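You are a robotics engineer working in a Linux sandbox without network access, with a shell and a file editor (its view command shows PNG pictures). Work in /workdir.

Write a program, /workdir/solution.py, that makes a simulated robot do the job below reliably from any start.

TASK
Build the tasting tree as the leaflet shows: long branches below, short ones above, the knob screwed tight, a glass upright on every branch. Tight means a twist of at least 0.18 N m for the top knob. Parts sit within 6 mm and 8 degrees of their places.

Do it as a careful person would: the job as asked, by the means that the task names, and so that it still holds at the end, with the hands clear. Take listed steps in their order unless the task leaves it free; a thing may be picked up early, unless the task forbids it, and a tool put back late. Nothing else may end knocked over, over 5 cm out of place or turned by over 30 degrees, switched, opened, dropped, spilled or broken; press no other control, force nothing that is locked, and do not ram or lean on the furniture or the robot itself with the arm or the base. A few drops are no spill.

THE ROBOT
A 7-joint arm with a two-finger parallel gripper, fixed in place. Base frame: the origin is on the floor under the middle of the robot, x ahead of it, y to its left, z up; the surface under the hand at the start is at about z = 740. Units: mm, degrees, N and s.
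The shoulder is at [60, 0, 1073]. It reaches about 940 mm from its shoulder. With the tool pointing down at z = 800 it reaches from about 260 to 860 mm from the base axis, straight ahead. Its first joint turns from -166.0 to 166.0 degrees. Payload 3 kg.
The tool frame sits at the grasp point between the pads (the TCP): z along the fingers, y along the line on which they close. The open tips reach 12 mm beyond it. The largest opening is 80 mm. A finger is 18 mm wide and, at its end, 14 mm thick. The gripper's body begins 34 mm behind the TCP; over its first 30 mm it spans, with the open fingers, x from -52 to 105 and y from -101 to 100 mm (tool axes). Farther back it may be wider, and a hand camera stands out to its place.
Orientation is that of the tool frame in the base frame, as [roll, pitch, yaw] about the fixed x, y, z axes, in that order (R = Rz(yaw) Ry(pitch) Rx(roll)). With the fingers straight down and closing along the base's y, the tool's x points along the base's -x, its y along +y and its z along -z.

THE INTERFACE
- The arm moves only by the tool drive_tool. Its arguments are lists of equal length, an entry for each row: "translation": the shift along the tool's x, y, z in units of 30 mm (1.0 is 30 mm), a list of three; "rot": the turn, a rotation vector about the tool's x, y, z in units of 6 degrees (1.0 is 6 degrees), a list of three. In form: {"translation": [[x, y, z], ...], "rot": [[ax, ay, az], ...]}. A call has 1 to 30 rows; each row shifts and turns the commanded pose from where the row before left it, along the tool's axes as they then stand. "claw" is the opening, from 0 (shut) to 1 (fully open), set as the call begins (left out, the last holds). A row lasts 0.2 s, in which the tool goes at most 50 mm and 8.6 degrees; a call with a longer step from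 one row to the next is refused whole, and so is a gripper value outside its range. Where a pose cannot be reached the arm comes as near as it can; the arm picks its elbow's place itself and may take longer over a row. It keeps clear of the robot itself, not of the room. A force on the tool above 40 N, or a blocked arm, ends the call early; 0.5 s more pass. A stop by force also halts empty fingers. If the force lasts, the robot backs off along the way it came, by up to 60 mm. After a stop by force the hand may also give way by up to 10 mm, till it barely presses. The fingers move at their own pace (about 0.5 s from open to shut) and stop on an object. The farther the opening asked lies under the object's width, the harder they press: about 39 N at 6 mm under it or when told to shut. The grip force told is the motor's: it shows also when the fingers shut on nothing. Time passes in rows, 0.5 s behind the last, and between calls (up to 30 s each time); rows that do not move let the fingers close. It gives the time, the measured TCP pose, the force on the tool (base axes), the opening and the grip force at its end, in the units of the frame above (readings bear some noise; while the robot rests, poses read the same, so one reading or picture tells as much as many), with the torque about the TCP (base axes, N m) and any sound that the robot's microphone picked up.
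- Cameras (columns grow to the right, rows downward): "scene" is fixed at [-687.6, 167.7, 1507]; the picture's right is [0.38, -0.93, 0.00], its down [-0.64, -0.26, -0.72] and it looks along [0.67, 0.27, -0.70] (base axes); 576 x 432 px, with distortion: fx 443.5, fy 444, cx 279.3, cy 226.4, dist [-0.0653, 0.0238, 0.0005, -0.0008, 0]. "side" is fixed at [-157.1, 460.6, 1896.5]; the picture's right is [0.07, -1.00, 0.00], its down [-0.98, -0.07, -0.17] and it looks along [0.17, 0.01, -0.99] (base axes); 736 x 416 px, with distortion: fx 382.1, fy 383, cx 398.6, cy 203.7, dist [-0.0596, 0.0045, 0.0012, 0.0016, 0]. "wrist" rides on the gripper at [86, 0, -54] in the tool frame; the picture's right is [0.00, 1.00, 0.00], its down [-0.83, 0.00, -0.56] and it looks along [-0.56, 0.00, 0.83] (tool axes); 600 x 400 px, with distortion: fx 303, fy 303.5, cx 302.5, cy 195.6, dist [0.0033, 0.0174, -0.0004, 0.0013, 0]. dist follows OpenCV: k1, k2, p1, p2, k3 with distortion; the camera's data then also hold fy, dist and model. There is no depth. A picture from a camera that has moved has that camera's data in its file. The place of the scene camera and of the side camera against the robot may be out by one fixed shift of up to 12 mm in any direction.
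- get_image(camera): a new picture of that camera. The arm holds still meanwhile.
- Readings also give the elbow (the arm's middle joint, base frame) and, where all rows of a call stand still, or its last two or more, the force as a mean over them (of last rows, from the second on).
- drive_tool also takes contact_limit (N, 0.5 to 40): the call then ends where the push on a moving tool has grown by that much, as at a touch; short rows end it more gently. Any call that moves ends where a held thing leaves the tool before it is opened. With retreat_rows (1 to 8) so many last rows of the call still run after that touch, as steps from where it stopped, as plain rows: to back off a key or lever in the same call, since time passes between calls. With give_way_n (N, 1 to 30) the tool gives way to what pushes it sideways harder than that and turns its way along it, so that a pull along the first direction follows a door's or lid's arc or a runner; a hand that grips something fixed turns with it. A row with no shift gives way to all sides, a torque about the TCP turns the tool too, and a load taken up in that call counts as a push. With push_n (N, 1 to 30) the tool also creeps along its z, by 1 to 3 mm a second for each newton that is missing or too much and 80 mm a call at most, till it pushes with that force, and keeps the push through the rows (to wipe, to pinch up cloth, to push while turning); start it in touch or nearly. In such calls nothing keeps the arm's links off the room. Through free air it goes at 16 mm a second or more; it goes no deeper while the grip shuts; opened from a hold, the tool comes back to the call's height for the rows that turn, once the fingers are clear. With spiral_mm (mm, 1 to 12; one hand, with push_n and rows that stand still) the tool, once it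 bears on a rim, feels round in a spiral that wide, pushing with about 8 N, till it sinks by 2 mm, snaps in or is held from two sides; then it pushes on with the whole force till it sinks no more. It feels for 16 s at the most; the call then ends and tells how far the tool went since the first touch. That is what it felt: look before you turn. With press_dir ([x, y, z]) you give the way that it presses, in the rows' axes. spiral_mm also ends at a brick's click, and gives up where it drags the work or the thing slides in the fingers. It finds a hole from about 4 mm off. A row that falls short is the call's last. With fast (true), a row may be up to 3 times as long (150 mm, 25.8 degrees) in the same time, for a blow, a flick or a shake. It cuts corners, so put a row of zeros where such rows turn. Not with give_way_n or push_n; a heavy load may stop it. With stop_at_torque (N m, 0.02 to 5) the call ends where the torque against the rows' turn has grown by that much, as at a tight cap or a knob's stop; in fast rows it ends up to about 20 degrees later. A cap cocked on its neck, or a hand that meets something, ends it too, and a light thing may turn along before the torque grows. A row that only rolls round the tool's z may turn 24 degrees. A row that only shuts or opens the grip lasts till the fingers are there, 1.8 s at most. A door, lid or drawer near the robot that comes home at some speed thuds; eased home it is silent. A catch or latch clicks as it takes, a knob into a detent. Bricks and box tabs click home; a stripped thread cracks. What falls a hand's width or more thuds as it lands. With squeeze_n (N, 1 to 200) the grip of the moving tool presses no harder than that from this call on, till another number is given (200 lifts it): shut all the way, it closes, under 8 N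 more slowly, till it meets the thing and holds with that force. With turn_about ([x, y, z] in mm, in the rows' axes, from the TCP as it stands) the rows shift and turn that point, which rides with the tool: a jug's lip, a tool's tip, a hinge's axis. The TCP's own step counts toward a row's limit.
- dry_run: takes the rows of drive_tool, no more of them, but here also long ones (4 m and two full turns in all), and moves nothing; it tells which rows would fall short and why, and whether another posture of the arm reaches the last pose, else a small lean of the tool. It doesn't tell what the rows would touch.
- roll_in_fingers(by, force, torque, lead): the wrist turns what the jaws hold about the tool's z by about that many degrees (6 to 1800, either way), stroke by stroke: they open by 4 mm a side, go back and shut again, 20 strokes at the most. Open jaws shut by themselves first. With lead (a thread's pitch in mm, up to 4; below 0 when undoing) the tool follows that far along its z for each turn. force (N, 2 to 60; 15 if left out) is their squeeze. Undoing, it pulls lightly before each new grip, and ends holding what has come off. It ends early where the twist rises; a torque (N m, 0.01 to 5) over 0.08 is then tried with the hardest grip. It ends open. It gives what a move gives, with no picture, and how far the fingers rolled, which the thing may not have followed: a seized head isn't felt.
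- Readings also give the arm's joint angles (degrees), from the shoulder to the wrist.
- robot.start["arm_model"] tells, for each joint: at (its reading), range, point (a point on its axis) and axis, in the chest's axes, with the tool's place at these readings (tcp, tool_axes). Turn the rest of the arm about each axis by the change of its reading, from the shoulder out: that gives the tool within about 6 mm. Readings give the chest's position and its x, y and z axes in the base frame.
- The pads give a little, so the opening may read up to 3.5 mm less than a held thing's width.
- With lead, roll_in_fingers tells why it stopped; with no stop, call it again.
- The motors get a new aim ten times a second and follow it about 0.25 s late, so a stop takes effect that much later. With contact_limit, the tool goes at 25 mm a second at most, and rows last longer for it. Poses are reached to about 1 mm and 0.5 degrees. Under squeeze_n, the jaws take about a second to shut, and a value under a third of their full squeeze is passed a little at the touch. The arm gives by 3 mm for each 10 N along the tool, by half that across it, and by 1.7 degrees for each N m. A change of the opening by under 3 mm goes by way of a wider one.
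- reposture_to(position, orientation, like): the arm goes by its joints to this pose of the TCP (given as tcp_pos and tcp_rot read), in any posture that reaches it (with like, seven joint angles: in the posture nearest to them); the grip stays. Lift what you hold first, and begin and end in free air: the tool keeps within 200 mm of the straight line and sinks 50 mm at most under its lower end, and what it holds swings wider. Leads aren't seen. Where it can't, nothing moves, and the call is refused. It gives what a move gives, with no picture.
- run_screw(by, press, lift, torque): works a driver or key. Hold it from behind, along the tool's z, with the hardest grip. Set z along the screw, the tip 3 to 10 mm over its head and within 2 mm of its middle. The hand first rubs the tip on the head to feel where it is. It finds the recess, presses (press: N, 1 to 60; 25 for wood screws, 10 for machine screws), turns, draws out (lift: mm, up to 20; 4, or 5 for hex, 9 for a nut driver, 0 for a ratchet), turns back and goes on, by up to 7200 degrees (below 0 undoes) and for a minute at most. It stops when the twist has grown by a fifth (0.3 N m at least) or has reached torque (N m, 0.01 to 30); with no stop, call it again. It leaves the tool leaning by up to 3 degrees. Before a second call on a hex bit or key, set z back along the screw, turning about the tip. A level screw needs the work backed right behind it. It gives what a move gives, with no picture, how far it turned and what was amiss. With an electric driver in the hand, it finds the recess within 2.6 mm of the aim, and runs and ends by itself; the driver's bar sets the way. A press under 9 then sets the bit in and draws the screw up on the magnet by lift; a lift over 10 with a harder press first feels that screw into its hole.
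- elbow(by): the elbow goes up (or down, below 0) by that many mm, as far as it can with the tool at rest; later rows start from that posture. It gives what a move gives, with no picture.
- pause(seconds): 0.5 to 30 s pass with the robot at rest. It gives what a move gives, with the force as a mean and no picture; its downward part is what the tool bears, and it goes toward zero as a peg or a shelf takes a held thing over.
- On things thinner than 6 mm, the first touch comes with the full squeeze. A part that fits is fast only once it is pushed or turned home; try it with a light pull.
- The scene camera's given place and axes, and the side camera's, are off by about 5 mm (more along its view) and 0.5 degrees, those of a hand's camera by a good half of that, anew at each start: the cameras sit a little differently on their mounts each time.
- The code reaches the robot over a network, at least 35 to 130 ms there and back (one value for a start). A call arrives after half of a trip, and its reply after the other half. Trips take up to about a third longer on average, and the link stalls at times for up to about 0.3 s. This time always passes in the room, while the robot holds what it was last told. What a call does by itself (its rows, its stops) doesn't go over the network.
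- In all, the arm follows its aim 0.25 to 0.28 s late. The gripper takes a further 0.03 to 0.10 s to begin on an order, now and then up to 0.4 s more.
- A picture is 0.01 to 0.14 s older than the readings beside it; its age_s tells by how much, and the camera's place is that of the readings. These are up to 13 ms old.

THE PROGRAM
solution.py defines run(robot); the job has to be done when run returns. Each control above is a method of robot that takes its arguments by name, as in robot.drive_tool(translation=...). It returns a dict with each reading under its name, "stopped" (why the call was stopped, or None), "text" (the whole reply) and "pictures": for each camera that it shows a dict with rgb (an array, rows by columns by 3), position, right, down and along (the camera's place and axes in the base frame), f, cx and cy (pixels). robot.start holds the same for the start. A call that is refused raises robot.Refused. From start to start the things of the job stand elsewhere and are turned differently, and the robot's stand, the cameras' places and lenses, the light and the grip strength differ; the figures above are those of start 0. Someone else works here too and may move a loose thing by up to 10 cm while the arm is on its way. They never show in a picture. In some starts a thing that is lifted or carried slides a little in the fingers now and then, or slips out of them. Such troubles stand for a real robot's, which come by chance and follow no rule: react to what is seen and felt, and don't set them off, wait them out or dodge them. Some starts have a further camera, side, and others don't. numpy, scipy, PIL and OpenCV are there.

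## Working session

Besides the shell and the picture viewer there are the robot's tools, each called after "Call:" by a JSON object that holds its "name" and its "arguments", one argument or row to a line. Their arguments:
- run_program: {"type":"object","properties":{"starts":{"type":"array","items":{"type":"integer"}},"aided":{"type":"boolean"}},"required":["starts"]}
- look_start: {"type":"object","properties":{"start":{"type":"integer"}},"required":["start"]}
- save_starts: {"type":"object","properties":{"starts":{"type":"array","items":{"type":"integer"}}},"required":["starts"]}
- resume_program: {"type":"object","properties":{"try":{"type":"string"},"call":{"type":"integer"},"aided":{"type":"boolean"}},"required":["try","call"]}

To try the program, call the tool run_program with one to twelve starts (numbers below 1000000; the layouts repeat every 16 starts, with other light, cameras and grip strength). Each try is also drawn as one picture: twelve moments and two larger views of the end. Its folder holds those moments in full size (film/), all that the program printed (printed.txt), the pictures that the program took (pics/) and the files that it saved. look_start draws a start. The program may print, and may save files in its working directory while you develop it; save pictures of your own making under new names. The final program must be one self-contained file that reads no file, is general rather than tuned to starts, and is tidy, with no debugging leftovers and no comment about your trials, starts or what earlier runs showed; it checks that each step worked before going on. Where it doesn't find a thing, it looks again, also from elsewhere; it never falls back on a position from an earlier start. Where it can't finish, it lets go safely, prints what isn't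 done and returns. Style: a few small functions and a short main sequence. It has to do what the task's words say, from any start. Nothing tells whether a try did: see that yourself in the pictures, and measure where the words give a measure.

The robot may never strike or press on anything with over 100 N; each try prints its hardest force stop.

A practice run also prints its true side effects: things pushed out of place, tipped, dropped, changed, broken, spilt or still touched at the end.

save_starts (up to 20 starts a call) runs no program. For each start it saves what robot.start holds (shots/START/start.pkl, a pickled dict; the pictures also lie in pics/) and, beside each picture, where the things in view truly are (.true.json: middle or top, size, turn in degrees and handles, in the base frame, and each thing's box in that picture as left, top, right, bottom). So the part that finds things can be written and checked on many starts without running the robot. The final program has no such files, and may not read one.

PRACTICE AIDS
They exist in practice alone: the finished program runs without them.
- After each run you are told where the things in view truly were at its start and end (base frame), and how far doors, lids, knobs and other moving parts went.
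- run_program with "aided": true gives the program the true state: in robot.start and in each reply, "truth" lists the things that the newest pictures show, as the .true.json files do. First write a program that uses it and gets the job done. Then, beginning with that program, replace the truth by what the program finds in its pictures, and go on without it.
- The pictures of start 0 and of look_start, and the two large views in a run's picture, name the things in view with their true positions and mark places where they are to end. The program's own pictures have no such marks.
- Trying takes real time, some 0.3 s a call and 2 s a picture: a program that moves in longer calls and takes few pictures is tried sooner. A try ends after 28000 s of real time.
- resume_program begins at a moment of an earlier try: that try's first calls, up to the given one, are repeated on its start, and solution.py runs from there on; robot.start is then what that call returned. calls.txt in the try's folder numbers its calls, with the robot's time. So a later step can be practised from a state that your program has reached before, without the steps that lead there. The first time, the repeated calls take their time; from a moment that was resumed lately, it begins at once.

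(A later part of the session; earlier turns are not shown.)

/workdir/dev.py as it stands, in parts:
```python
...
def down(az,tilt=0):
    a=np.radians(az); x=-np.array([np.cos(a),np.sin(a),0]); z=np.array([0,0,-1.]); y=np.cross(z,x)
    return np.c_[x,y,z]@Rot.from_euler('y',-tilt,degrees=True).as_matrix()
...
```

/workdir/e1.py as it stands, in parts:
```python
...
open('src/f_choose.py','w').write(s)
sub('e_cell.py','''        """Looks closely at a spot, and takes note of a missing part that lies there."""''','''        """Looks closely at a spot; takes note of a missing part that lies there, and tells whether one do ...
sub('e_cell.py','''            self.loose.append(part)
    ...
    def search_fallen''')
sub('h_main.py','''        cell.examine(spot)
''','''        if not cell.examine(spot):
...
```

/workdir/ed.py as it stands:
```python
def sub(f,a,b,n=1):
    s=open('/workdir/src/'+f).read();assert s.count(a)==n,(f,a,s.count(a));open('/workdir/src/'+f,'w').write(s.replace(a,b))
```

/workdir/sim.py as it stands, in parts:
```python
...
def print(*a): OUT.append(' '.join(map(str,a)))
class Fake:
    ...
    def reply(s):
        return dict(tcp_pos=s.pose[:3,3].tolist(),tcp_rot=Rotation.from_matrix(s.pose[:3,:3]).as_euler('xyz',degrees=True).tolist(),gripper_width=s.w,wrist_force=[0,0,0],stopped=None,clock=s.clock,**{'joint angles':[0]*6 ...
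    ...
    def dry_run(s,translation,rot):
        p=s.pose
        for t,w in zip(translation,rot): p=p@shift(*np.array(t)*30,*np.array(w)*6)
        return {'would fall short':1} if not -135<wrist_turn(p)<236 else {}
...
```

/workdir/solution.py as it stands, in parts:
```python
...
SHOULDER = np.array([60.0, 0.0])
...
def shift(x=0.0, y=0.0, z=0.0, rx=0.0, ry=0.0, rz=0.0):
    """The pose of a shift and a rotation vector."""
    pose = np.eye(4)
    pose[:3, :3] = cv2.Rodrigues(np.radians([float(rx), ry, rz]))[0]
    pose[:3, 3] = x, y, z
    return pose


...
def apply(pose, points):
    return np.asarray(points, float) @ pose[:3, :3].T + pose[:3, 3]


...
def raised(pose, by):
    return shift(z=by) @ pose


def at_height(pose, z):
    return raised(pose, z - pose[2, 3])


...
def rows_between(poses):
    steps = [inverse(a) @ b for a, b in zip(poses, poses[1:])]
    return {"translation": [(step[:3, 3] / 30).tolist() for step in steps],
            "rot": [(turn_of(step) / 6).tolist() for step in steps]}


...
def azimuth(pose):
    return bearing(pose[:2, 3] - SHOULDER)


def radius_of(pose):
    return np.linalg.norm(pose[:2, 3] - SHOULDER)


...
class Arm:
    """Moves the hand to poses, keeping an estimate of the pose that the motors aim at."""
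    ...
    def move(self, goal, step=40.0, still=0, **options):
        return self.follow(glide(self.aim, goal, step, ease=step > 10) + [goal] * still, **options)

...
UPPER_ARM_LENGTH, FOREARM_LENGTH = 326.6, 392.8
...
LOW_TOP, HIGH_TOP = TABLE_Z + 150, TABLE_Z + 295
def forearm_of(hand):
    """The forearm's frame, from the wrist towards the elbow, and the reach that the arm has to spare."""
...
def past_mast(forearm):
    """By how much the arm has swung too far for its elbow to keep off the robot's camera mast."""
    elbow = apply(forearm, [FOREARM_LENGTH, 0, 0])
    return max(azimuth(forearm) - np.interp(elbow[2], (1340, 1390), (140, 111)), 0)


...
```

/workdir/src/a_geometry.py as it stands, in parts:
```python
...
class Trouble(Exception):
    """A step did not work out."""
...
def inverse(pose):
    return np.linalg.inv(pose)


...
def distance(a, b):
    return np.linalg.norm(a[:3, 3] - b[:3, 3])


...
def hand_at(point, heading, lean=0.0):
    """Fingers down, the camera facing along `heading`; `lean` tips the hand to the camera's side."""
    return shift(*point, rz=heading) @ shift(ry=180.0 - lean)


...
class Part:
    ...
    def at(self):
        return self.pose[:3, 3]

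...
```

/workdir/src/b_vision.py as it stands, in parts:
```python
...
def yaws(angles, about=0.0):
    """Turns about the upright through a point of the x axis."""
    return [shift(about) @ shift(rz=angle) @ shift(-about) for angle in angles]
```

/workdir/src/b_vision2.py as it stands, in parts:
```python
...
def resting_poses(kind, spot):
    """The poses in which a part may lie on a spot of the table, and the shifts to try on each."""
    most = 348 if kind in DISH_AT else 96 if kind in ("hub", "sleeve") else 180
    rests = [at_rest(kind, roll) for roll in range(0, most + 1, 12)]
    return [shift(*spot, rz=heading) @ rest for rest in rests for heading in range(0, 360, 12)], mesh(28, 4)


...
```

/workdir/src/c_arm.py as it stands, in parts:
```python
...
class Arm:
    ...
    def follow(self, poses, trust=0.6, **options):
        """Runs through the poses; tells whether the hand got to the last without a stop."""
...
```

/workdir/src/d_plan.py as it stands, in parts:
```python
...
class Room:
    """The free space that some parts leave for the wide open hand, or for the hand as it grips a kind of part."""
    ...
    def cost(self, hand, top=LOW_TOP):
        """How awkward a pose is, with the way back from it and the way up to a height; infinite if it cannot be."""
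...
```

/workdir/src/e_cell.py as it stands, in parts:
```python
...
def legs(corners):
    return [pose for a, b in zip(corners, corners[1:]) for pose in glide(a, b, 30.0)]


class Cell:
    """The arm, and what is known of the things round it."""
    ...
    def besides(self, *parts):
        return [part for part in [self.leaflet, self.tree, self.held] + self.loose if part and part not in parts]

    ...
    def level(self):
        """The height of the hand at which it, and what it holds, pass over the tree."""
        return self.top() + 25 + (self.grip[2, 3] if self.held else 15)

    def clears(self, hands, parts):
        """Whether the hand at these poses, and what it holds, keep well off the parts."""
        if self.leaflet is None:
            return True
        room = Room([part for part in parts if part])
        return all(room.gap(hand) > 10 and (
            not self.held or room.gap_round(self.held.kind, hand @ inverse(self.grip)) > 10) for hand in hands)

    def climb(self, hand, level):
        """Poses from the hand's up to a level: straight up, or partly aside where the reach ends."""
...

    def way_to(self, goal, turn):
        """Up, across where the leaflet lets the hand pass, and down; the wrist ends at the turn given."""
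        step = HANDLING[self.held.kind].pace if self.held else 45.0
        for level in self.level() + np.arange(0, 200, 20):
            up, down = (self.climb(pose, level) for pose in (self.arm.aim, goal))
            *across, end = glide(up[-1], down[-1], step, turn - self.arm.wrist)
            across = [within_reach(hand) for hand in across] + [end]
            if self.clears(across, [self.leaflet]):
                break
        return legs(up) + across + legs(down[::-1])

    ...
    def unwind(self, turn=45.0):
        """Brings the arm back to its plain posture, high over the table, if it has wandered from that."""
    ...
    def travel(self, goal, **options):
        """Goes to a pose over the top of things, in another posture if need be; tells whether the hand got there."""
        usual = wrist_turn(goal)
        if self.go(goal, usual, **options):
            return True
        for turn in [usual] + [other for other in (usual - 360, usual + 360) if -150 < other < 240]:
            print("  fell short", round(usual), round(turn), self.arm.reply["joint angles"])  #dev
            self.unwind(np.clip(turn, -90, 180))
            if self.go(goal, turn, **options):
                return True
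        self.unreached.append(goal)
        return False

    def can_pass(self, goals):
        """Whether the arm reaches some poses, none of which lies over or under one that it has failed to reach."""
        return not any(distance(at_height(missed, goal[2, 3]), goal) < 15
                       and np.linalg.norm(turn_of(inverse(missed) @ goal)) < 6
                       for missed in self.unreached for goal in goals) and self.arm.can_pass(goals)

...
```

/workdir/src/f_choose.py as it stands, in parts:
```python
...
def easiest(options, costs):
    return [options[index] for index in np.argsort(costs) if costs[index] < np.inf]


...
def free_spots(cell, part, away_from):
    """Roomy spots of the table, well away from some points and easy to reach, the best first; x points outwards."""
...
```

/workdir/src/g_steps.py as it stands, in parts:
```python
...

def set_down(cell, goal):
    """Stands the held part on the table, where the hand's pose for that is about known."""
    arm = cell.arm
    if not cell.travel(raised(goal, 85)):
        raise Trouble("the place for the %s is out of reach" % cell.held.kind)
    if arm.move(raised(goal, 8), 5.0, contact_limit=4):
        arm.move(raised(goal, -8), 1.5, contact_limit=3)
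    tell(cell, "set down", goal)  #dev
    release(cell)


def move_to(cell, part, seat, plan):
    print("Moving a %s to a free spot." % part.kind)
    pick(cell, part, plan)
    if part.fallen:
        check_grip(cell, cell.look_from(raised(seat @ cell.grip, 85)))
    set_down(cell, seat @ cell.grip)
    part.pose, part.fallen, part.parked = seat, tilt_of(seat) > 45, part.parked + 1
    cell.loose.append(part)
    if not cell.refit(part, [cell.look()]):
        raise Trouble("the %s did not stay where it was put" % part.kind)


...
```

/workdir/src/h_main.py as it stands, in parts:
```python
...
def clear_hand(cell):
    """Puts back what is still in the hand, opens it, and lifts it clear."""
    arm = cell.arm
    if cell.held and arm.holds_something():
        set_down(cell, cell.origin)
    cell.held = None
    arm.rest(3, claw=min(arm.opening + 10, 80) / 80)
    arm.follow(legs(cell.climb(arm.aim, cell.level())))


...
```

```bash
cd /workdir; cat src/d_plan.py src/f_choose.py
```

```text
# ---------------------------------------------------------------- room for the hand

PALM = [Box((-24, 24), (-102, 102), (-34, -60)), Box((-32, 32), (-104, 104), (-60, -125)),
        Box((-53, -24), (-17, 17), (-36, -80)), Box((74, 106), (-15, 15), (-45, -84)),
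        Box((24, 80), (-7, 7), (-62, -100)), Box((-45, 45), (-45, 45), (-100, -270)),
        Box((-30, 30), (-92, 92), (-105, -165))]
FOREARM = Shape([Box((-55, 390), (-85, 75), (-52, 52)), Box((-40, 130), (-125, -85), (-36, 36))])
UPPER_ARM_LENGTH, FOREARM_LENGTH = 326.6, 392.8
HOVER, LEAST_GAP = 60.0, 2.0
LOW_TOP, HIGH_TOP = TABLE_Z + 150, TABLE_Z + 295


def forearm_of(hand):
    """The forearm's frame, from the wrist towards the elbow, and the reach that the arm has to spare."""
    shoulder, back = np.r_[SHOULDER, SHOULDER_Z], apply(hand, [0, 0, -210])
    inward = shoulder - back - hand[:3, 2] * ((shoulder - back) @ hand[:3, 2])
    wrist = back + 88 * inward / np.linalg.norm(inward)
    span = np.linalg.norm(shoulder - wrist)
    bend = np.arccos(min((span ** 2 + FOREARM_LENGTH ** 2 - UPPER_ARM_LENGTH ** 2) / (2 * span * FOREARM_LENGTH), 1))
    rise = np.degrees(bend + np.arcsin((shoulder - wrist)[2] / span))
    frame = shift(*wrist, rz=bearing(shoulder - wrist)) @ shift(ry=-rise)
    return frame, UPPER_ARM_LENGTH + FOREARM_LENGTH - span


def past_mast(forearm):
    """By how much the arm has swung too far for its elbow to keep off the robot's camera mast."""
    elbow = apply(forearm, [FOREARM_LENGTH, 0, 0])
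    return max(azimuth(forearm) - np.interp(elbow[2], (1340, 1390), (140, 111)), 0)


def within_reach(hand):
    """The pose, drawn in if the arm would be stretched, and swung back from the mast."""
    while forearm_of(hand)[1] < 8:
        hand = shift(*(SHOULDER - hand[:2, 3]) / 200) @ hand
    return shift(*SHOULDER, rz=-past_mast(forearm_of(hand)[0])) @ shift(*-SHOULDER) @ hand


class Room:
    """The free space that some parts leave for the wide open hand, or for the hand as it grips a kind of part."""

    def __init__(self, parts, kind=None, opening=None):
        pads = fingers(opening or HANDLING[kind].opening, HANDLING[kind].width) if kind else fingers(80)
        self.cloud = np.vstack([part.cloud for part in parts])
        self.boxes = np.array([(box.frame[:3, 3], box.half) for box in PALM + pads])
        self.corners, self.tips = (np.vstack([box.corners for box in some]) for some in (PALM, pads))

    def gap(self, hand):
        x, y, z = local = hand[:3, :3].T @ (self.cloud - hand[:3, 3]).T
        near = local[:, (np.abs(x - 25) < 100) & (np.abs(y) < 125) & (z < 30), None]
        outside = np.maximum(np.abs(near - self.boxes[:, 0].T[:, None]) - self.boxes[:, 1].T[:, None], 0)
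        high, forearm = self.cloud[self.cloud[:, 2] > hand[2, 3] + 40], forearm_of(hand)[0]
        _, aside, up = hand[:3, 2] @ forearm[:3, :3]
        forearm = forearm @ shift(rx=bearing([abs(up), aside]))
        return min(np.sqrt((outside ** 2).sum(0).min(initial=400)), apply(hand, self.corners)[:, 2].min() - TABLE_Z,
                   FOREARM.gap(apply(inverse(forearm), high)).min(initial=99) - 5)

    def gap_round(self, kind, pose):
        local = apply(inverse(pose), self.cloud)
        return SHAPES[kind].gap(local[np.abs(local).max(1) < 140]).min(initial=30)

    def gap_over(self, kind, pose):
        """The least gap round a part that is lifted straight up from a pose."""
        return min(self.gap_round(kind, raised(pose, height)) for height in range(10, 200, 12))

    def tip_height(self, hand):
        return apply(hand, self.tips)[:, 2].min() - TABLE_Z

    def admits(self, hand):
        forearm, spare = forearm_of(hand)
        return (spare > 0 and forearm[:3, 2] @ hand[:3, 2] < 0.2
                and self.tip_height(hand) > LEAST_GAP and self.gap(hand) > LEAST_GAP)

    def entry_cost(self, hand):
        """How awkward it is to get to a pose, or away from it, along the fingers."""
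        return self.cost(backed(hand, HOVER)) if all(self.admits(backed(hand, by)) for by in (0, 20, 40)) else np.inf

    def cost(self, hand, top=LOW_TOP):
        """How awkward a pose is, with the way back from it and the way up to a height; infinite if it cannot be."""
        hover, gap, low = backed(hand, HOVER), 30, self.tip_height(hand)
        if low < 0 or abs(hand[2, 1]) > 0.6:
            return np.inf
        forearms = [forearm_of(pose) for pose in (hand, hover, at_height(hand, top))]
        spare, crook = np.min([(spare, -frame[:3, 2] @ hand[:3, 2]) for frame, spare in forearms], axis=0)
        mast = max(past_mast(forearm_of(at_height(pose, max(pose[2, 3], LOW_TOP)))[0]) for pose in (hand, hover))
        if spare < 0 or crook < -0.2 or mast > 4:
            return np.inf
        for pose in [hand, backed(hand, 25), hover] + [raised(hand, by) for by in (25, 70, 125)] + [raised(hover, 55)]:
            gap = min(gap, self.gap(pose))
            if gap < LEAST_GAP:
                return np.inf
        turn = abs(wrist_turn(hand) - 50)
        return (0.25 * max(14 - gap, 0) ** 2 + 6 * max(3 - low, 0) + 20 * abs(hand[2, 1])
                + turn / 40 + max(turn - 145, 0) / 3 + max(30 - spare, 0) / 3 + 25 * max(0.35 - crook, 0)
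                + mast + past_mast(forearms[-1][0]) / 4)


# ---------------------------------------------------------------- the leaflet's steps

class Handling(NamedTuple):
    grips: list      # hand poses in the part's frame, the best first
    turns: range     # the turns about its upright that leave the part the same
    width: float     # between the pads
    opening: float   # of the fingers on their way to and from the part
    entry: float     # how high over its seat the part first meets the tree
    creep: float     # mm a row, from there down
    stop: float = 0  # how high over its seat the hand's way down ends
    pace: float = 38  # mm a row, while it is carried


def grips(point, headings, leans=(0, 10, -12, 20, -24, 30, -36, 40, -48, 50, -60)):
    return [hand_at(point, heading, lean) for lean in leans for heading in headings]


def bar_grips(*spots):
    return [grip for x, z in spots for grip in grips((x, 0, z), (180, 0))]


ANY_TURN = range(0, 360, 15)
HANDLING = {
    "foot": Handling(grips((0, 0, 150), [45]), range(0, 360, 90), 7.3, 30, 0, 1.5),
    "long branch": Handling(bar_grips((45, 24), (52, 29), (30, 29)), range(1), 5.1, 20, 19, 1.1),
    "short branch": Handling(bar_grips((22, 26), (25, 29), (8, 29)), range(1), 5.1, 20, 19, 1.1),
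    "sleeve": Handling(grips((0, 0, 64), [0]), ANY_TURN, 23, 46, 105, 3.0, 15, 25),
    "hub": Handling(grips((0, 0, 16), range(0, 90, 15)), range(0, 360, 90), 59, 80, 35, 1.5),
    "knob": Handling(grips((0, 0, 24), [0]), ANY_TURN, 27, 50, 11, 1.5, 6.5, 25),
    "glass": Handling(grips((0, 0, 60), [0]), ANY_TURN, 51, 70, 10, 1.5),
}
WAISTS = {"sleeve": (6, 0, 50), "knob": (4.5, 0, 25), "glass": (2, 0, 50)}
LEVEL_LEANS = ((0, -90), (180, 90), (0, -105), (180, 75), (0, -120), (180, 60), (180, 105), (0, -135), (180, 45))
RAISING_GRIPS = {kind: grips(point, [0], (-66, -74, -56)) for kind, point in WAISTS.items()}
LEVEL_GRIPS = {kind: [hand_at(point, heading, lean) for heading, lean in LEVEL_LEANS] for kind, point in WAISTS.items()}
LEVEL_GRIPS["sleeve"] += [raised(grip, by) for by in (10, -38) for grip in LEVEL_GRIPS["sleeve"]]
RIM_GRIPS = {kind: [turn @ hand_at((dish + 23.3, 0, z), heading, lean) for z, lean in ((17, 0), (19.5, -20))
                    for turn in yaws((0, 120, -120, 30, -30, 90, -90, 60, -60), dish) for heading in (90, -90)]
             for kind, dish in DISH_AT.items()}
PEG_GRIPS = [backed(hand_at((0, 0, 6), heading * side, lean), 6) for side in (1, -1)
             for heading, lean in ((90, 92), (-90, -110), (-90, -130), (90, 118), (-90, -146))]
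UPSIDE_DOWN_GRIPS = {"knob": grips((4.5, 0, 20), [0], (-125, -135)), **dict.fromkeys(DISH_AT, PEG_GRIPS)}
PINCH_POINTS = {"glass": [(0, 0, 34), (0, 0, 56), (0, 0, 14)], "sleeve": [(0, 0, 35), (0, 0, 58), (0, 0, 12)],
                "knob": [(0, 0, 24)], "hub": [(0, 0, 12)],
                **{kind: [(dish, 0, 8), (8, 0, 24)] for kind, dish in DISH_AT.items()}}
ON_ITS_SIDE = {"sleeve": shift(-35, 0, 11.9, ry=90), "knob": shift(-20, 0, 13.8, ry=90),
               "glass": shift(-40, 0, 19.1, ry=84.2)}


class Place:
    """Where a part belongs, in the foot's frame; `pose` is where it was seen once it is there."""

    def __init__(self, kind, offset, on=None):
        self.kind, self.offset, self.on, self.pose = kind, offset, on, None

    @property
    def seat(self):
        if self.on is None:
            return self.offset
        return (self.on.seat if self.on.pose is None else self.on.pose) @ self.offset


def leaflet_steps():
    """The places to be filled, step by step."""
    def branches(kind, level, on=None):
        return [Place(kind, shift(rz=90 * k) @ shift(SOCKET_RADIUS, 0, level - PEG), on) for k in range(4)]

    def glasses(branches):
        return [Place("glass", shift(DISH_AT[on.kind], 0, DISH_FLOOR), on) for on in branches]

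    hub = Place("hub", shift(z=UPPER_HUB_TOP - 24, rz=45))
    long, short = branches("long branch", LOWER_HUB_TOP), branches("short branch", 24, hub)
    return [long, [Place("sleeve", shift(z=LOWER_HUB_TOP))], [hub], [Place("knob", shift(z=UPPER_HUB_TOP))],
            short, glasses(long), glasses(short)]


def tree_shape(members):
    """The foot with parts on it, given as kinds with poses."""
    return Shape([Placed(SHAPES[kind], pose) for kind, pose in [("foot", np.eye(4))] + members])
# ---------------------------------------------------------------- choosing how to move a part

class Plan(NamedTuple):
    grip: np.ndarray   # the hand in the part's frame
    pick: np.ndarray   # the part's pose, in the like turn that goes with the grip
    index: int         # of the seat
    turn: np.ndarray   # of the part on that seat


def easiest(options, costs):
    return [options[index] for index in np.argsort(costs) if costs[index] < np.inf]


def ranked(room, kind, poses, grip, top=LOW_TOP):
    """Costs, indices and turns of the poses at which a part can be held in a grip, the best first."""
    options = [(room.cost(pose @ turn @ grip, top), index, turn)
               for index, pose in enumerate(poses) for turn in yaws(HANDLING[kind].turns)]
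    return sorted((option for option in options if option[0] < np.inf), key=lambda option: option[0])


def upside_down(part):
    return part.kind in UPSIDE_DOWN_GRIPS and tilt_of(part.pose) > 120


def lying(part):
    return tilt_of(part.pose) > 45


def on_edge(part):
    return lying(part) and part.kind not in ROUND and not upside_down(part)


def grips_for(part):
    if upside_down(part):
        return UPSIDE_DOWN_GRIPS[part.kind]
    return RAISING_GRIPS[part.kind] if part.kind in ROUND and lying(part) else HANDLING[part.kind].grips


def opening_for(part):
    """Beside the peg of a short branch there is little room for a finger."""
    return 12.5 if part.kind == "short branch" and upside_down(part) else HANDLING[part.kind].opening


def mounting_grips(part):
    """On the tree a branch needs the camera outside."""
    return [grip for grip in grips_for(part) if not (part.kind in DISH_AT and grip[0, 0] < 0)]


def make_plan(cell, part, seats, grips, loose):
    """The easiest way to bring a part to one of some seats that avoids the loose parts given."""
    room, options = Room([cell.leaflet, cell.tree] + loose, part.kind), []
    taken = [bool(loose) and Room(loose).gap_round(part.kind, seat) < 5 for seat in seats]
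    for rank, grip in enumerate(grips):
        picks = ranked(room, part.kind, [part.pose], grip)
        puts = picks and [put for put in ranked(room, part.kind, seats, grip, HIGH_TOP) if not taken[put[1]]]
        if puts:
            options.append((picks[0][0] + puts[0][0] + 6 * rank / len(grips), grip, picks, puts))
        if len(options) > 2 and min(option[0] for option in options) < 4:
            break
    cell.unwind()
    for _, grip, picks, puts in sorted(options, key=lambda option: option[0])[:8]:
        for _, _, turn in (picks[::2] + picks[1::2])[:8]:
            hand = part.pose @ turn @ grip
            fetch = cell.climb(backed(hand, HOVER), cell.level())[::-1] + [hand, at_height(hand, LOW_TOP)]
            if cell.can_pass(fetch):
                for _, index, seated in puts[:6]:
                    goal = seats[index] @ seated @ grip
                    if cell.can_pass([fetch[-1], at_height(goal, HIGH_TOP), goal, backed(goal, HOVER)]):
                        return Plan(grip, part.pose @ turn, index, seated)
                break
    return None


def blockers(part, plan, seat, loose):
    """The loose parts that are in the way of a plan."""
    rooms = [(other, Room([other], part.kind)) for other in loose]
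    return [other for other, room in rooms if room.gap_round(part.kind, seat) < 5
            or room.cost(plan.pick @ plan.grip) + room.cost(seat @ plan.turn @ plan.grip) == np.inf]


def crowded_out(cell, part, as_last=False):
    """Whether the tree would come too near a loose part, or leave no way to grip it as first or last of its kind."""
    places = list(itertools.chain(*cell.steps))
    own = [index for index, place in enumerate(places) if place.kind == part.kind]
    whole, then = (Part("foot", cell.tree.pose, tree_shape([(place.kind, place.seat) for place in some]))
                   for some in (places, places[:own[-1] + 1 if as_last else own[0]]))
    room = Room([cell.leaflet, then], part.kind)
    if Room([whole]).gap_round(part.kind, part.pose) < 6 or room.gap_over(part.kind, part.pose) < 6:
        return True
    return not any(room.cost(part.pose @ turn @ grip) < 35
                   for grip in mounting_grips(part) for turn in yaws(HANDLING[part.kind].turns))


def hemmed_in(cell, pose):
    """Whether the leaflet or the arm's reach would keep the hand from some place of a tree at this pose."""
    members = []
    for step in cell.steps:
        kind = step[0].kind
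        room = Room([cell.leaflet, Part("foot", pose, tree_shape(members))], kind)
        hands = [turn @ grip for grip in mounting_grips(Part(kind, pose)) for turn in yaws(HANDLING[kind].turns)
                 if grip[2, 2] < -0.85]
        for place in step:
            seat = raised(pose @ place.seat, HANDLING[kind].stop)
            if Room([cell.leaflet]).gap_over(kind, seat) < 3 or all(
                    room.cost(seat @ hand, HIGH_TOP) == np.inf for hand in hands):
                return True
        members += [(kind, place.seat) for place in step]
    return False


def can_grip(cell, part, foot):
    room = Room([cell.leaflet, Part("foot", foot)], part.kind)
    return any(ranked(room, part.kind, [part.pose], grip) for grip in grips_for(part))


def way_to_room(cell, stuck):
    """The shortest free shift of the bare foot that gives room for the tree and to grip some parts, or None."""
    room, foot = Room(cell.besides(cell.tree)), cell.tree.pose
    for way in sorted(mesh(120, 15.0), key=np.linalg.norm):
        if (all(room.gap_round("foot", shift(*way * t) @ foot) > 4 for t in (0.25, 0.5, 0.75, 1))
                and inset(cell.table, (foot[:3, 3] + way)[None])[0] > 90
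                and all(all(can_grip(cell, part, pose) for part in stuck) and not hemmed_in(cell, pose)
                        for pose in (shift(*way) @ foot, shift(*0.75 * way) @ foot))):
            return way
    return None


def free_spots(cell, part, away_from):
    """Roomy spots of the table, well away from some points and easy to reach, the best first; x points outwards."""
    spots = cell.table[:, :2]
    radius, angle = np.hypot(*(spots - SHOULDER).T), bearing((spots - SHOULDER).T)
    room = KDTree(np.vstack([other.cloud[:, :2] for other in cell.besides(part)])).query(spots)[0]
    merit = np.minimum(room, 150) - 0.03 * np.hypot(*(spots - part.at[:2]).T) - 0.1 * np.abs(radius - 600)
    for point in (cell.tree.at, *away_from):
        merit -= np.maximum(270 - np.hypot(*(spots - point[:2]).T), 0)
    merit[(inset(cell.table, spots) < 75) | (radius < 370) | (radius > 740) | (angle > 118)] = -np.inf
    chosen = [merit.argmax()]
    for index in np.argsort(-merit):
        if merit[index] > merit.max() - 70 and room[index] > 60 and all(
                np.linalg.norm(spots[index] - spots[other]) > 55 for other in chosen):
            chosen.append(index)
    return [shift(*cell.table[index], rz=angle[index]) for index in chosen[:8]]


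def parkings(cell, part, away_from=()):
    """Seats on a free spot with the grips for them: upright, or else on its side and handy to be stood up."""
    spots = free_spots(cell, part, away_from)
    if part.parked > 2:
        return []
    middle = shift(-0.6 * DISH_AT.get(part.kind, 0))
    if part.kind in DISH_AT and upside_down(part):
        return [([spot @ turn @ middle @ shift(z=height, rx=side * roll) for spot in spots[:3] for side in (1, -1)
                  for turn in yaws(range(0, 360, 30))], PEG_GRIPS) for roll, height in ((60, 21.4), (88, 24.7))]
    if part.kind in DISH_AT:
        seats = [spots[0] @ turn @ middle for turn in yaws(range(120, 361, 30))]
        return [(seats, grips_for(part)), (seats, RIM_GRIPS[part.kind])]
    if not (part.kind in ROUND and lying(part)):
        return [(spots[:1], grips_for(part))]
    on_its_side = [spots[0] @ turn @ ON_ITS_SIDE[part.kind] for turn in yaws(range(-30, 181, 30))]
    if upside_down(part):
        return [(on_its_side, grips_for(part))]
    return [(spots, grips_for(part))] + [(on_its_side[3:], LEVEL_GRIPS[part.kind])] * (not part.parked)


def tipping_strokes(cell, part, things):
    """Ways for the shut fingers that tip a flat part from its edge onto its base, the easiest first."""
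    room, middle = Room(things, "short branch"), apply(part.pose, [DISH_AT.get(part.kind, 0), 0, 6])
    frame = shift(*middle[:2], cell.tree.at[2], rz=bearing(part.pose[:3, 2]))
    points = (55, 0, 34), (15, 0, 48), (-25, 0, 48), (-62, 0, 48)
    strokes = [[frame @ hand_at(point, heading, lean) for point in points]
               for lean in (0, -20, 20, -40) for heading in range(0, 360, 45)]
    return easiest(strokes, [max(map(room.cost, stroke)) + index / 8 for index, stroke in enumerate(strokes)])


def hands_round(part):
    """Poses of the hand across a part or along it; along a glass the pads have to meet the top of its rim."""
    for point, heading, lean, roll in itertools.product(
            apply(part.pose, PINCH_POINTS[part.kind]), ANY_TURN, range(-60, 41, 10), (0, 12, -12)):
        hand = hand_at(point, bearing(part.pose[:3, 1]) + heading, lean) @ shift(rx=roll)
        along = abs(hand[:3, 1] @ part.pose[:3, 2])
        if not 0.55 < along < 0.9:
            yield from (backed(hand, by) for by in ((17, 22) if along > 0.9 and part.kind == "glass" else (3, 9)))


def pinches(part, room):
    """Poses in which the wide open hand gets round a part somehow, the easiest first."""
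    own, hands = Room([part]), list(filter(room.admits, hands_round(part)))
    gaps = [min(own.gap(hand), own.gap(backed(hand, 18)), room.gap(hand)) for hand in hands]
    return easiest(hands, [room.entry_cost(hand) + 40 / gap + 10 * hand[2, 2] if gap > LEAST_GAP else np.inf
                           for hand, gap in zip(hands, gaps)])


def ways_out(cell, part, room):
    """Free shifts along the table after which a part can be lifted, the shortest first."""
    grips, least = [grip for _, some in parkings(cell, part) for grip in some], room.gap_round(part.kind, part.pose)
    steps, handy = [apply(turn, [20, 0, 0]) for turn in yaws(ANY_TURN)], set()
    for count in range(1, 13):
        steps = [step for step in steps
                 if room.gap_round(part.kind, shift(*count * step) @ part.pose) > min(least - 2, 2)]
        for step in steps:
            if inset(cell.table, (part.middle + count * step)[None])[0] > 60 and any(
                    ranked(room, part.kind, [shift(*count * step) @ part.pose], grip) for grip in grips):
                if tuple(step) in handy:
                    yield count * step
                handy.add(tuple(step))


def dragging_strokes(cell, part, things):
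    """Ways for the hand that draw a part out of a corner, the shortest first."""
    room = Room(things, part.kind, 80)
    starts = pinches(part, room)
    for way in ways_out(cell, part, Room(things, part.kind)) if starts else []:
        for start in starts:
            across = [raised(shift(*way * share) @ start, 3) for share in np.linspace(0, 1, 8)]
            if room.entry_cost(shift(*way) @ start) < np.inf and all(map(room.admits, across)):
                yield [start] + across + [shift(*way) @ start]


def find_stroke(cell, part, loose):
    """A way to tip or drag a part that cannot be lifted as it is, clear of the loose parts given, or None."""
    strokes = (tipping_strokes if on_edge(part) else dragging_strokes)(cell, part, [cell.leaflet, cell.tree] + loose)
    return next((stroke for stroke in itertools.islice(strokes, 20)
                 if cell.can_pass(cell.climb(backed(stroke[0], HOVER), cell.level())[::-1] + stroke)), None)


def hinders(other, part, stroke):
    """Whether another part is in the way of the hand, or of the part that it moves."""
    room, carried = Room([other], part.kind, 80), inverse(stroke[0]) @ part.pose
    return any(min(room.gap(backed(hand, by)) for by in (0, 20, 40, HOVER)) < LEAST_GAP
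               or room.gap_round(part.kind, hand @ carried) < 25 for hand in stroke)
```

```bash
cd /workdir; cat runs/052_start840103/pics/364_wrist.json; echo; cat runs/052_start840103/pics/356_wrist.json; ls runs/052_start840103 runs/052_start840103/film; cat mk.sh; cat x_quiet.py; cat devlog.py | head -80
```

```text
{"position": [-29.0, 384.8, 853.9], "right": [0.791, -0.6119, -0.0028], "down": [-0.4378, -0.569, 0.6961], "along": [-0.4275, -0.5493, -0.7179], "f": 303.0, "cx": 302.5, "cy": 195.6, "fy": 303.5, "dist": [0.0033, 0.0174, -0.0004, 0.0013, 0], "model": "radial", "age_s": 0.087}
{"position": [-20.6, 393.2, 866.0], "right": [0.786, -0.6182, -0.0026], "down": [-0.4426, -0.5656, 0.6959], "along": [-0.4316, -0.5459, -0.7182], "f": 303.0, "cx": 302.5, "cy": 195.6, "fy": 303.5, "dist": [0.0033, 0.0174, -0.0004, 0.0013, 0], "model": "radial", "age_s": 0.094}runs/052_start840103:
calls.txt
film
film.png
pics
printed.txt
solution.py

runs/052_start840103/film:
00_0s.png
01_34s.png
02_59s.png
03_94s.png
04_127s.png
05_165s.png
06_212s.png
07_266s.png
08_333s.png
09_541s.png
10_675s.png
11_821s.png
#!/bin/bash
# builds solution.py from the sources: "final" strips the development lines; otherwise the dev tail and experiment files are added
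cd /workdir; python - "$@" <<'P'
import glob,sys
parts=[open(f).read().rstrip('\n') for f in sorted(glob.glob('src/[a-y]_*.py'))]
if sys.argv[1:]==['final']: parts=['\n'.join(l for l in p.split('\n') if not l.endswith('#dev')) for p in parts]
else: parts+=[open(f).read() for f in ['devtail.py']+sys.argv[1:]]
open('solution.py','w').write('\n\n\n'.join(parts)+'\n')
P
python -m py_compile solution.py
_run=run
def run(robot):
    _run(robot);print('\n'*3000)
"""Development only: records every call of a run so that it can be replayed offline."""
import pickle,time
class Rec:
    def __init__(s,robot):
        s._r=robot;s.start=robot.start;s.Refused=robot.Refused;s._f=open('log.pkl','wb');pickle.dump(('start',{},robot.start),s._f);s.n=0
    def __getattr__(s,name):
        def call(**kw):
            try: r=getattr(s._r,name)(**kw)
            except s.Refused as e:
                pickle.dump((name,kw,e.args),s._f);s._f.flush();raise
            s.n+=1;s.last=r;pickle.dump((name,kw,r),s._f);s._f.flush();return r
        return call
def load(d):
    out=[]
    with open(d+'/log.pkl','rb') as f:
        while True:
            try: out.append(pickle.load(f))
            except EOFError: return out
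class End(BaseException): pass
class Replay:
    class Refused(Exception): pass
    def __init__(s,d):
        s.log=load(d);s.start=s.log[0][2];s.n=0
    def __getattr__(s,name):
        def call(**kw):
            s.n+=1
            if s.n>=len(s.log): raise End('log over')
            n,k,r=s.log[s.n]
            if n!=name: raise End(f'diverged at {s.n}: {name} instead of {n}')
            if isinstance(r,tuple): raise s.Refused(*r)
            return r
        return call
```

```bash
cd /workdir; cp solution.py solution_052.py; cat > x_diag.py <<'E'
def run(robot):
    arm=Arm(robot)
    def show(t):
        r=arm.reply; print(t, r['tcp_pos'], r['tcp_rot'], r['joint angles'], r['elbow'], r['stopped'], r['gripper_width'], '| az %.0f r %.0f wrist %.0f'%(azimuth(arm.pose),radius_of(arm.pose),arm.wrist))
    show('start'); print(robot.start['text'][-400:])
    print({k:(v['position']) for k,v in robot.start['pictures'].items()})
    p=arm.pose
    for dz in (20,40,80,160):
        print(dz, robot.dry_run(**rows_between([p,raised(p,dz)])))
    f=forearm_of(at_height(p,LOW_TOP))[0]; print('mast',past_mast(f),azimuth(f),apply(f,[FOREARM_LENGTH,0,0]))
    for a in (-10,-25):
        q=shift(*SHOULDER,rz=a)@shift(*-SHOULDER)@p
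        print(a, robot.dry_run(**rows_between([p,q])))
    q=shift(*(p[:2,3]-SHOULDER)*0.2)@p
    print('out', robot.dry_run(**rows_between([p,q,raised(q,150)])))
    arm.move(raised(p,160)); show('up'); print(arm.reply['text'][-500:])
    p=arm.pose
    for dz in (-20,20,40,80,160):
        print(dz, robot.dry_run(**rows_between([p,raised(p,dz)])))
    for a in (-10,-25):
        q=shift(*SHOULDER,rz=a)@shift(*-SHOULDER)@p
        print(a, robot.dry_run(**rows_between([p,q,raised(q,150)])))
    q=shift(*(p[:2,3]-SHOULDER)*0.2)@p
    print('out', robot.dry_run(**rows_between([p,q,raised(q,150)])))
E
./mk.sh x_diag.py
```

```text
(no output)
```

Call:
{"name": "resume_program", "arguments": {
  "try": "052_start840103",
  "call": 315
}}

```text
start 840103: the program ran to its end; ended at 791 s after 16 calls; force stops 0; side effects: tr short is still touched; picture: runs/053_start840103/film.png
truly, at the start (base frame, mm): tree foot middle [256.0, 616.0, 827.0], turned -103.0 degrees; trunk sleeve middle [87.0, 495.0, 775.0], turned 23.0 degrees; upper hub middle [111.0, 420.0, 752.0], turned 103.0 degrees; long branch middle [-127.0, 416.0, 755.0], turned -73.0 degrees; tasting glass middle [374.0, 460.0, 774.0], turned -171.0 degrees; long branch middle [-120.0, 550.0, 755.0], turned -9.0 degrees; tasting glass middle [394.0, 568.0, 774.0], turned -13.0 degrees; long branch middle [-233.0, 725.0, 755.0], turned -174.0 degrees; tasting glass middle [628.0, 521.0, 774.0], turned 30.0 degrees; long branch middle [-196.0, 631.0, 755.0], turned -171.0 degrees; tasting glass middle [514.0, 727.0, 774.0], turned 98.0 degrees; short branch middle [6.0, 361.0, 755.0], turned 37.0 degrees; tasting glass middle [479.0, 367.0, 774.0], turned -124.0 degrees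; short branch middle [-9.0, 452.0, 755.0], turned 177.0 degrees; tasting glass middle [510.0, 540.0, 774.0], turned -154.0 degrees; short branch middle [80.0, 605.0, 755.0], turned -112.0 degrees
truly, at the end (base frame, mm): tree foot middle [256.0, 616.0, 827.0], turned -103.0 degrees; trunk sleeve middle [256.0, 617.0, 844.0], turned 11.0 degrees; upper hub middle [256.0, 616.0, 891.0], turned 122.0 degrees; long branch middle [328.0, 599.0, 805.0], turned -13.0 degrees; tasting glass middle [374.0, 460.0, 774.0], turned -171.0 degrees; long branch middle [273.0, 688.0, 805.0], turned 77.0 degrees; tasting glass middle [579.0, 419.0, 774.0], turned -34.0 degrees; long branch middle [185.0, 633.0, 805.0], turned 167.0 degrees; tasting glass middle [628.0, 521.0, 774.0], turned 30.0 degrees; long branch middle [240.0, 545.0, 805.0], turned -103.0 degrees; tasting glass middle [514.0, 727.0, 774.0], turned 98.0 degrees; short branch middle [-78.0, 321.0, 802.0], turned 52.0 degrees; tasting glass middle [479.0, 367.0, 774.0], turned -124.0 degrees; short branch middle [306.0, 647.0, 899.0], turned 32.0 degrees; tasting glass middle [510.0, 540.0, 774.0], turned -154.0 degrees; short branch middle [287.0, 566.0, 899.0], turned -58.0 degrees
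ictures': {}}
up [-86.1, 310.2, 815.8] [-179.9, 10.0, 52.3] [105.5, 3.9, 9.9, 161.9, 24.3, 20.5, -140.1] [19.5, 94.1, 1381.8] None 7.4 | az 115 r 343 wrist 117
cp_rot: [-179.9, 10.0, 52.3]
wrist_force: [-0.3, 0.5, 0.6]
torque: [0.01, -0.01, 0.01]
gripper_width: 7.4
gripper_force: 34.0
joint angles: [105.5, 3.9, 9.9, 161.9, 24.3, 20.5, -140.1]
elbow: [19.5, 94.1, 1381.8]
out of reach, approached as far as the arm can: row 2 (row 2: the arm would meet the robot's body; short by 6.0 mm and 0.0 degrees)
joints allow a turn about the tool's z of: [260.0, 0.0]
chest position: [0.0, -0.0, 1072.9]
chest axes: [[1.0, 0.0, 0.0], [0.0, 1.0, 0.0], [0.0, 0.0, 1.0]]
-20 {'stopped': None, 'text': 'every row is in reach', 'every row is in reach': '', 'pictures': {}}
20 {'stopped': None, 'text': "would fall short: row 1 (row 1: the arm would meet the robot's body; short by 20.0 mm and 0.0 degrees; another posture of the arm reaches the last pose)", 'would fall short': "row 1 (row 1: the arm would meet the robot's body; short by 20.0 mm and 0.0 degrees; another posture of the arm reaches the last pose)", 'pictures': {}}
40 {'stopped': None, 'text': "would fall short: row 1 (row 1: the arm would meet the robot's body; short by 40.0 mm and 0.0 degrees; another posture of the arm reaches the last pose)", 'would fall short': "row 1 (row 1: the arm would meet the robot's body; short by 40.0 mm and 0.0 degrees; another posture of the arm reaches the last pose)", 'pictures': {}}
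80 {'stopped': None, 'text': "would fall short: row 1 (row 1: the arm would meet the robot's body; short by 80.0 mm and 0.0 degrees; another posture of the arm reaches the last pose)", 'would fall short': "row 1 (row 1: the arm would meet the robot's body; short by 80.0 mm and 0.0 degrees; another posture of the arm reaches the last pose)", 'pictures': {}}
160 {'stopped': None, 'text': "would fall short: row 1 (row 1: the arm would meet the robot's body; short by 160.0 mm and 0.0 degrees; another posture of the arm reaches the last pose)", 'would fall short': "row 1 (row 1: the arm would meet the robot's body; short by 160.0 mm and 0.0 degrees; another posture of the arm reaches the last pose)", 'pictures': {}}
-10 {'stopped': None, 'text': 'every row is in reach', 'every row is in reach': '', 'pictures': {}}
-25 {'stopped': None, 'text': 'every row is in reach', 'every row is in reach': '', 'pictures': {}}
out {'stopped': None, 'text': 'every row is in reach', 'every row is in reach': '', 'pictures': {}}
```

View /workdir/runs/052_start840103/film/11_821s.png

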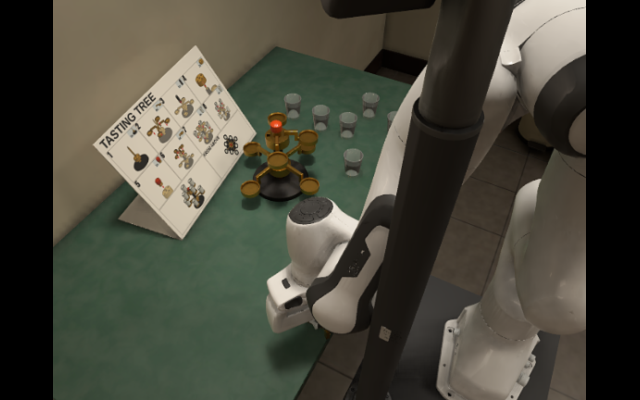

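```bash
cd /workdir; python - <<'E'
from ed import sub
sub('e_cell.py','''    def way_to(self, goal, turn):''','''    def rise(self):
        """Lifts the hand over the top of things; aside first, where the robot's own body keeps it down."""
        arm = self.arm
        for reach, turn in itertools.product((70, 140), (-45, 0, -90, 45, -135, 180)):
            if arm.follow(legs(self.climb(arm.aim, self.level()))) or arm.reply["stopped"]:
                return
            aside = shift(*apply(shift(rz=azimuth(arm.aim) + turn), [reach, 0, 0])) @ arm.aim
            way = self.climb(aside, self.level())
            if self.clears(legs([arm.aim] + way), self.besides(self.held)) and arm.can_pass(way):
                arm.move(aside, 5.0, contact_limit=4)
        self.unreached.append(arm.aim)

    def way_to(self, goal, turn):''')
sub('e_cell.py','''            self.unwind(np.clip(turn, -90, 180))''','''            self.rise()
            self.unwind(np.clip(turn, -90, 180))''')
sub('g_steps.py','''    """Stands the held part on the table, where the hand's pose for that is about known."""
    arm = cell.arm
    if not cell.travel(raised(goal, 85)):
        raise Trouble("the place for the %s is out of reach" % cell.held.kind)
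''','''    """Stands the held part on the table, at the first of some poses of the hand that the arm gets over."""
    arm = cell.arm
    goal = next((goal for goal in goals
                 if cell.travel(raised(goal, 85)) or distance(at_height(arm.pose, goal[2, 3]), goal) < 8), None)
    if goal is None:
        raise Trouble("the place for the %s is out of reach" % cell.held.kind)
''')
sub('g_steps.py','def set_down(cell, goal):','def set_down(cell, goals):')
sub('g_steps.py','set_down(cell, seat @ cell.grip)','set_down(cell, [seat @ cell.grip])')
sub('h_main.py','''set_down(cell, cell.origin)''','''set_down(cell, resting_poses(cell))''')
sub('h_main.py','''    arm.follow(legs(cell.climb(arm.aim, cell.level())))
''','''    cell.rise()
''')
sub('f_choose.py','''def parkings(cell, part, away_from=()):''','''def resting_poses(cell):
    """Poses of the hand that put the held part down as it lay: where it came from, or else on a free spot."""
    yield cell.origin
    room = Room(cell.besides(cell.held), cell.held.kind)
    hand = inverse(shift(*cell.origin[:2, 3], cell.tree.at[2], rz=azimuth(cell.origin))) @ cell.origin
    hands = [spot @ turn @ hand for spot in free_spots(cell, cell.held, [])[:2] for turn in yaws((0, 45, -45))]
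    yield from easiest(hands, [room.cost(hand) for hand in hands])


def parkings(cell, part, away_from=()):''')
E
cat > x_diag.py <<'E'
def run(robot):
    cell=Cell(robot); arm=cell.arm
    def show(t):
        r=arm.reply; print(t, r['tcp_pos'], r['tcp_rot'], r['joint angles'], r['stopped'], r['gripper_width'])
    show('start')
    print(cell.travel(hand_at([300,480,1060],120))); show('end')
E
./mk.sh x_diag.py; sed -n 1,200p sim.py; cat devtail.py
```

```text
"offline: the planner and the paths, on a kinematic stand-in"
exec(open('/workdir/lib.py').read())
import sys,time,builtins
def trace(*a): pass
def tell(*a): pass
def save(*a): pass
LOG=[];OUT=[]
def print(*a): OUT.append(' '.join(map(str,a)))
class Fake:
    class Refused(Exception): pass
    def __init__(s,start):
        s.pose=pose_of(start);s.w=80;s.clock=0;s.turn=wrist_turn(s.pose);s.start=s.reply();s.cell=None;s.min={}
    def reply(s):
        return dict(tcp_pos=s.pose[:3,3].tolist(),tcp_rot=Rotation.from_matrix(s.pose[:3,:3]).as_euler('xyz',degrees=True).tolist(),gripper_width=s.w,wrist_force=[0,0,0],stopped=None,clock=s.clock,**{'joint angles':[0]*6+[-s.turn]})
    def note(s,k,v):
        import inspect as I
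        if v<s.min.get(k,(1e9,))[0]: s.min[k]=(round(float(v),1),len(s.cell.places(True)),[f.function for f in I.stack(0) if f.function in('pick','set_down','look_at_tree','lower','tighten','look_round','release')][:1])
    def drive_tool(s,translation,rot,claw=None,**k):
        assert len(translation)<=30
        c=s.cell
        if claw is not None: s.w=claw*80 if claw else 0
        if c.held and s.w==0: s.w=HANDLING[c.held.kind].width
        others=[p for p in c.besides(c.held) if p is not TARGET[0]];room=Room(others);room.boxes=np.array([(b.frame[:3,3],b.half) for b in PALM+fingers(s.w or HANDLING[TARGET[0].kind].width if TARGET[0] else s.w or 30)])
        for t,w in zip(translation,rot):
            assert np.linalg.norm(t)*30<=50 and np.linalg.norm(w)*6<=8.6
            s.pose=s.pose@shift(*np.array(t)*30,*np.array(w)*6);s.clock+=.2
            s.turn+=wrap(wrist_turn(s.pose)-s.turn)
            if np.any(t) or np.any(w):
                if TARGET[1]: continue
                s.note('hand',room.gap(s.pose) if s.pose[2,3]>770 or room.gap(s.pose)<2 else 30);(room.gap(s.pose)<1) and OUT.append(f'way hit {len(c.places(True))} z{s.pose[2,3]:.0f} w{s.w} {c.held and c.held.kind} {[p.kind for p in others if (lambda r:(setattr(r,"boxes",room.boxes),r.gap(s.pose))[1])(Room([p]))<1][:2]}');s.note('crook',-10*forearm_of(s.pose)[0][:3,2]@s.pose[:3,2]);s.note('spare',forearm_of(s.pose)[1]);s.note('mast',-past_mast(forearm_of(s.pose)[0]));s.note('wrist',min(s.turn+135,235-s.turn))
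                if c.held:
                    P=s.pose@inverse(c.grip);near=np.linalg.norm((P[:3,3]-c.tree.at)[:2])<110 and np.hypot(*t[:2])<.2
                    s.note('held',Room([p for p in others if not(near and p is c.tree)]).gap_round(c.held.kind,P))
        s.clock+=.5;return s.reply()
    def dry_run(s,translation,rot):
        p=s.pose
        for t,w in zip(translation,rot): p=p@shift(*np.array(t)*30,*np.array(w)*6)
        return {'would fall short':1} if not -135<wrist_turn(p)<236 else {}
TARGET=[None,False]
_reach=reach_for
def reach_for(cell,part,grip):
    TARGET[0]=part;return _reach(cell,part,grip)
_pick=pick
def pick(cell,part,plan):
    LOG.append((part.kind,round(float(np.degrees(np.arccos(-plan.grip[2,2]))))));_pick(cell,part,plan);TARGET[0]=None
Cell.look=lambda s:None
Cell.refit=lambda *a:True
def check_hold(*a): pass
def check_grip(*a): pass
def is_other_length(*a): return False
def support(*a): return 1,100
Cell.unwind=lambda *a:None
def push_home(cell,seat): cell.arm.move(raised(seat@cell.grip,HANDLING[cell.held.kind].stop),5.);return True
def roll_tight(cell): return True
_t=tighten
_sf=shift_foot
def shift_foot(cell,way):
    OUT.append(f'way {way}');TARGET[1]=True;_sf(cell,way);TARGET[:]=None,False
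def tighten(cell,place):
    TARGET[1]=True;_t(cell,place);TARGET[1]=False
def layout(s):
    try: return pickle.load(open(f'v/lay{s}.pkl','rb'))
    except FileNotFoundError: pass
    V,L=views_of(survey_dir(s),pickle.load(open(f'v/mount{s}.pkl','rb')))
    d=dict(start={k:L[0][2][k] for k in('tcp_pos','tcp_rot')},table=table_top(V[:7],20.),P=[(k,p) for k,p,sc in pickle.load(open(f'v/parts{s}.pkl','rb')) if sc>.45])
    pickle.dump(d,open(f'v/lay{s}.pkl','wb'));return d
def simulate(s,seed=0,edit=None):
    d=layout(s);P=[Part(k,p.copy()) for k,p in d['P']];robot=Fake(d['start']);cell=robot.cell=Cell(robot);LOG.clear();OUT.clear()
    cell.leaflet=[p for p in P if p.kind=='leaflet'][0];cell.tree=[p for p in P if p.kind=='foot'][0];cell.loose=[p for p in P if p.kind not in('foot','leaflet')];cell.table=d['table']
    rng=np.random.default_rng(seed*100+s);note=''
    if seed:
        m=cell.tree if seed%2 else cell.loose[rng.integers(19)];old=m.pose;eq=ConvexHull(cell.table[:,:2]).equations
        for _ in range(300):
            m.pose=shift(rz=rng.uniform(0,360))@shift(rng.uniform(40,100));m.pose=shift(*m.pose[:3,3])@old@shift(rz=rng.uniform(-25,25))
            if Room(cell.besides(m)).gap_round(m.kind,m.pose)>4 and (m.cloud[:,:2]@eq[:,:2].T+eq[:,2]).max()<0 and KDTree(m.cloud[:,:2]).query(cell.leaflet.cloud[:,:2])[0].min()>6: break
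        else: m.pose=old
        note=f'moved {m.kind} by {distance(old,m.pose):.0f}'
    if edit: note+=edit(cell,rng)
    cell.survey=lambda:cell.look_round(np.r_[cell.tree.at[:2],cell.top()-105]);cell.inspect=cell.survey
    t=time.time();res='ok'
    try: build(cell)
    except Trouble as e: res='FAIL '+str(e)
    builtins.print(s,seed,note,res,len(cell.places(True)),'foot r',round(radius_of(cell.tree.pose)),'parks',sum('Moving a' in o for o in OUT),[o for o in OUT if 'way' in o][:3],'t',round(robot.clock),'cpu',round(time.time()-t),robot.min,''.join(f'{k[0]}{l or ""} ' for k,l in LOG),flush=True)
    return cell
if __name__=='__main__':
    for seed in eval(sys.argv[2]):
        for s in eval(sys.argv[1]): simulate(s,seed)
"dev helpers, exec'd after the sources"
import sys,pickle,os,time
sys.path.insert(0,'/workdir')
import devlog
np.set_printoptions(precision=2,suppress=True,linewidth=170)
CELL=[None]
T0=time.time()
def save(cell,name=None):
    name=name or 'p%d_%d'%(len(cell.places(True)),cell.robot.n);P=[p for p in [cell.leaflet,cell.tree,cell.held]+cell.loose]
    pickle.dump(dict(st={k:getattr(cell,k) for k in('drift','mount','table','grip','origin')},parts=[p and (p.kind,p.pose) for p in P],places=[p.pose for s in cell.steps for p in s],aim=cell.arm.aim),open(name+'.ck','wb'))
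    print('CK',name,'call',cell.robot.n,'t',cell.arm.reply['clock'],'real',round(time.time()-T0))
def trace(tag,part,trial,views,others):
    sc=support(trial,views,others);print(f'  {tag} {part.kind} #{SHOT[0]}',six(inverse(part.pose)@trial.pose),f'{sc[0]:.2f}/{sc[1]}');shot(views[-1],[trial],others)
def six(p): return np.r_[p[:3,3],turn_of(p)]
def tell(cell,tag,ref=None):
    r=cell.arm.reply;a=cell.arm
    print(tag,'t',r['clock'],'F',a.force,'w',r['gripper_width'],'g',r['gripper_force'],'' if ref is None else np.r_[(a.pose-ref)[:3,3],turn_of(inverse(ref)@a.pose)],(r['stopped'] or '')[11:50],{k[:150]:v for k,v in r.items() if k not in KNOWN and not k.startswith('stopped in')} or '')
KNOWN={'clock','tcp_pos','tcp_rot','wrist_force','torque','gripper_width','gripper_force','joint angles','elbow','stopped','text','pictures','truth','mean force','chest position','chest axes','stops so far',"joints allow a turn about the tool's z of"}
SHOT=[0]
def shot(view,parts,others=None):
    im=(255*(view.lens['rgb'][:,:,::-1]/255.)**.7).astype(np.uint8).copy()
    for p in parts:
        for u in view.outline(p,parts if others is None else others)[1]: cv2.circle(im,tuple(np.round(u*16).astype(int).tolist()),8,(255,0,255),-1,cv2.LINE_AA,4)
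    cv2.imwrite('shot%03d.jpg'%SHOT[0],im);SHOT[0]+=1
```

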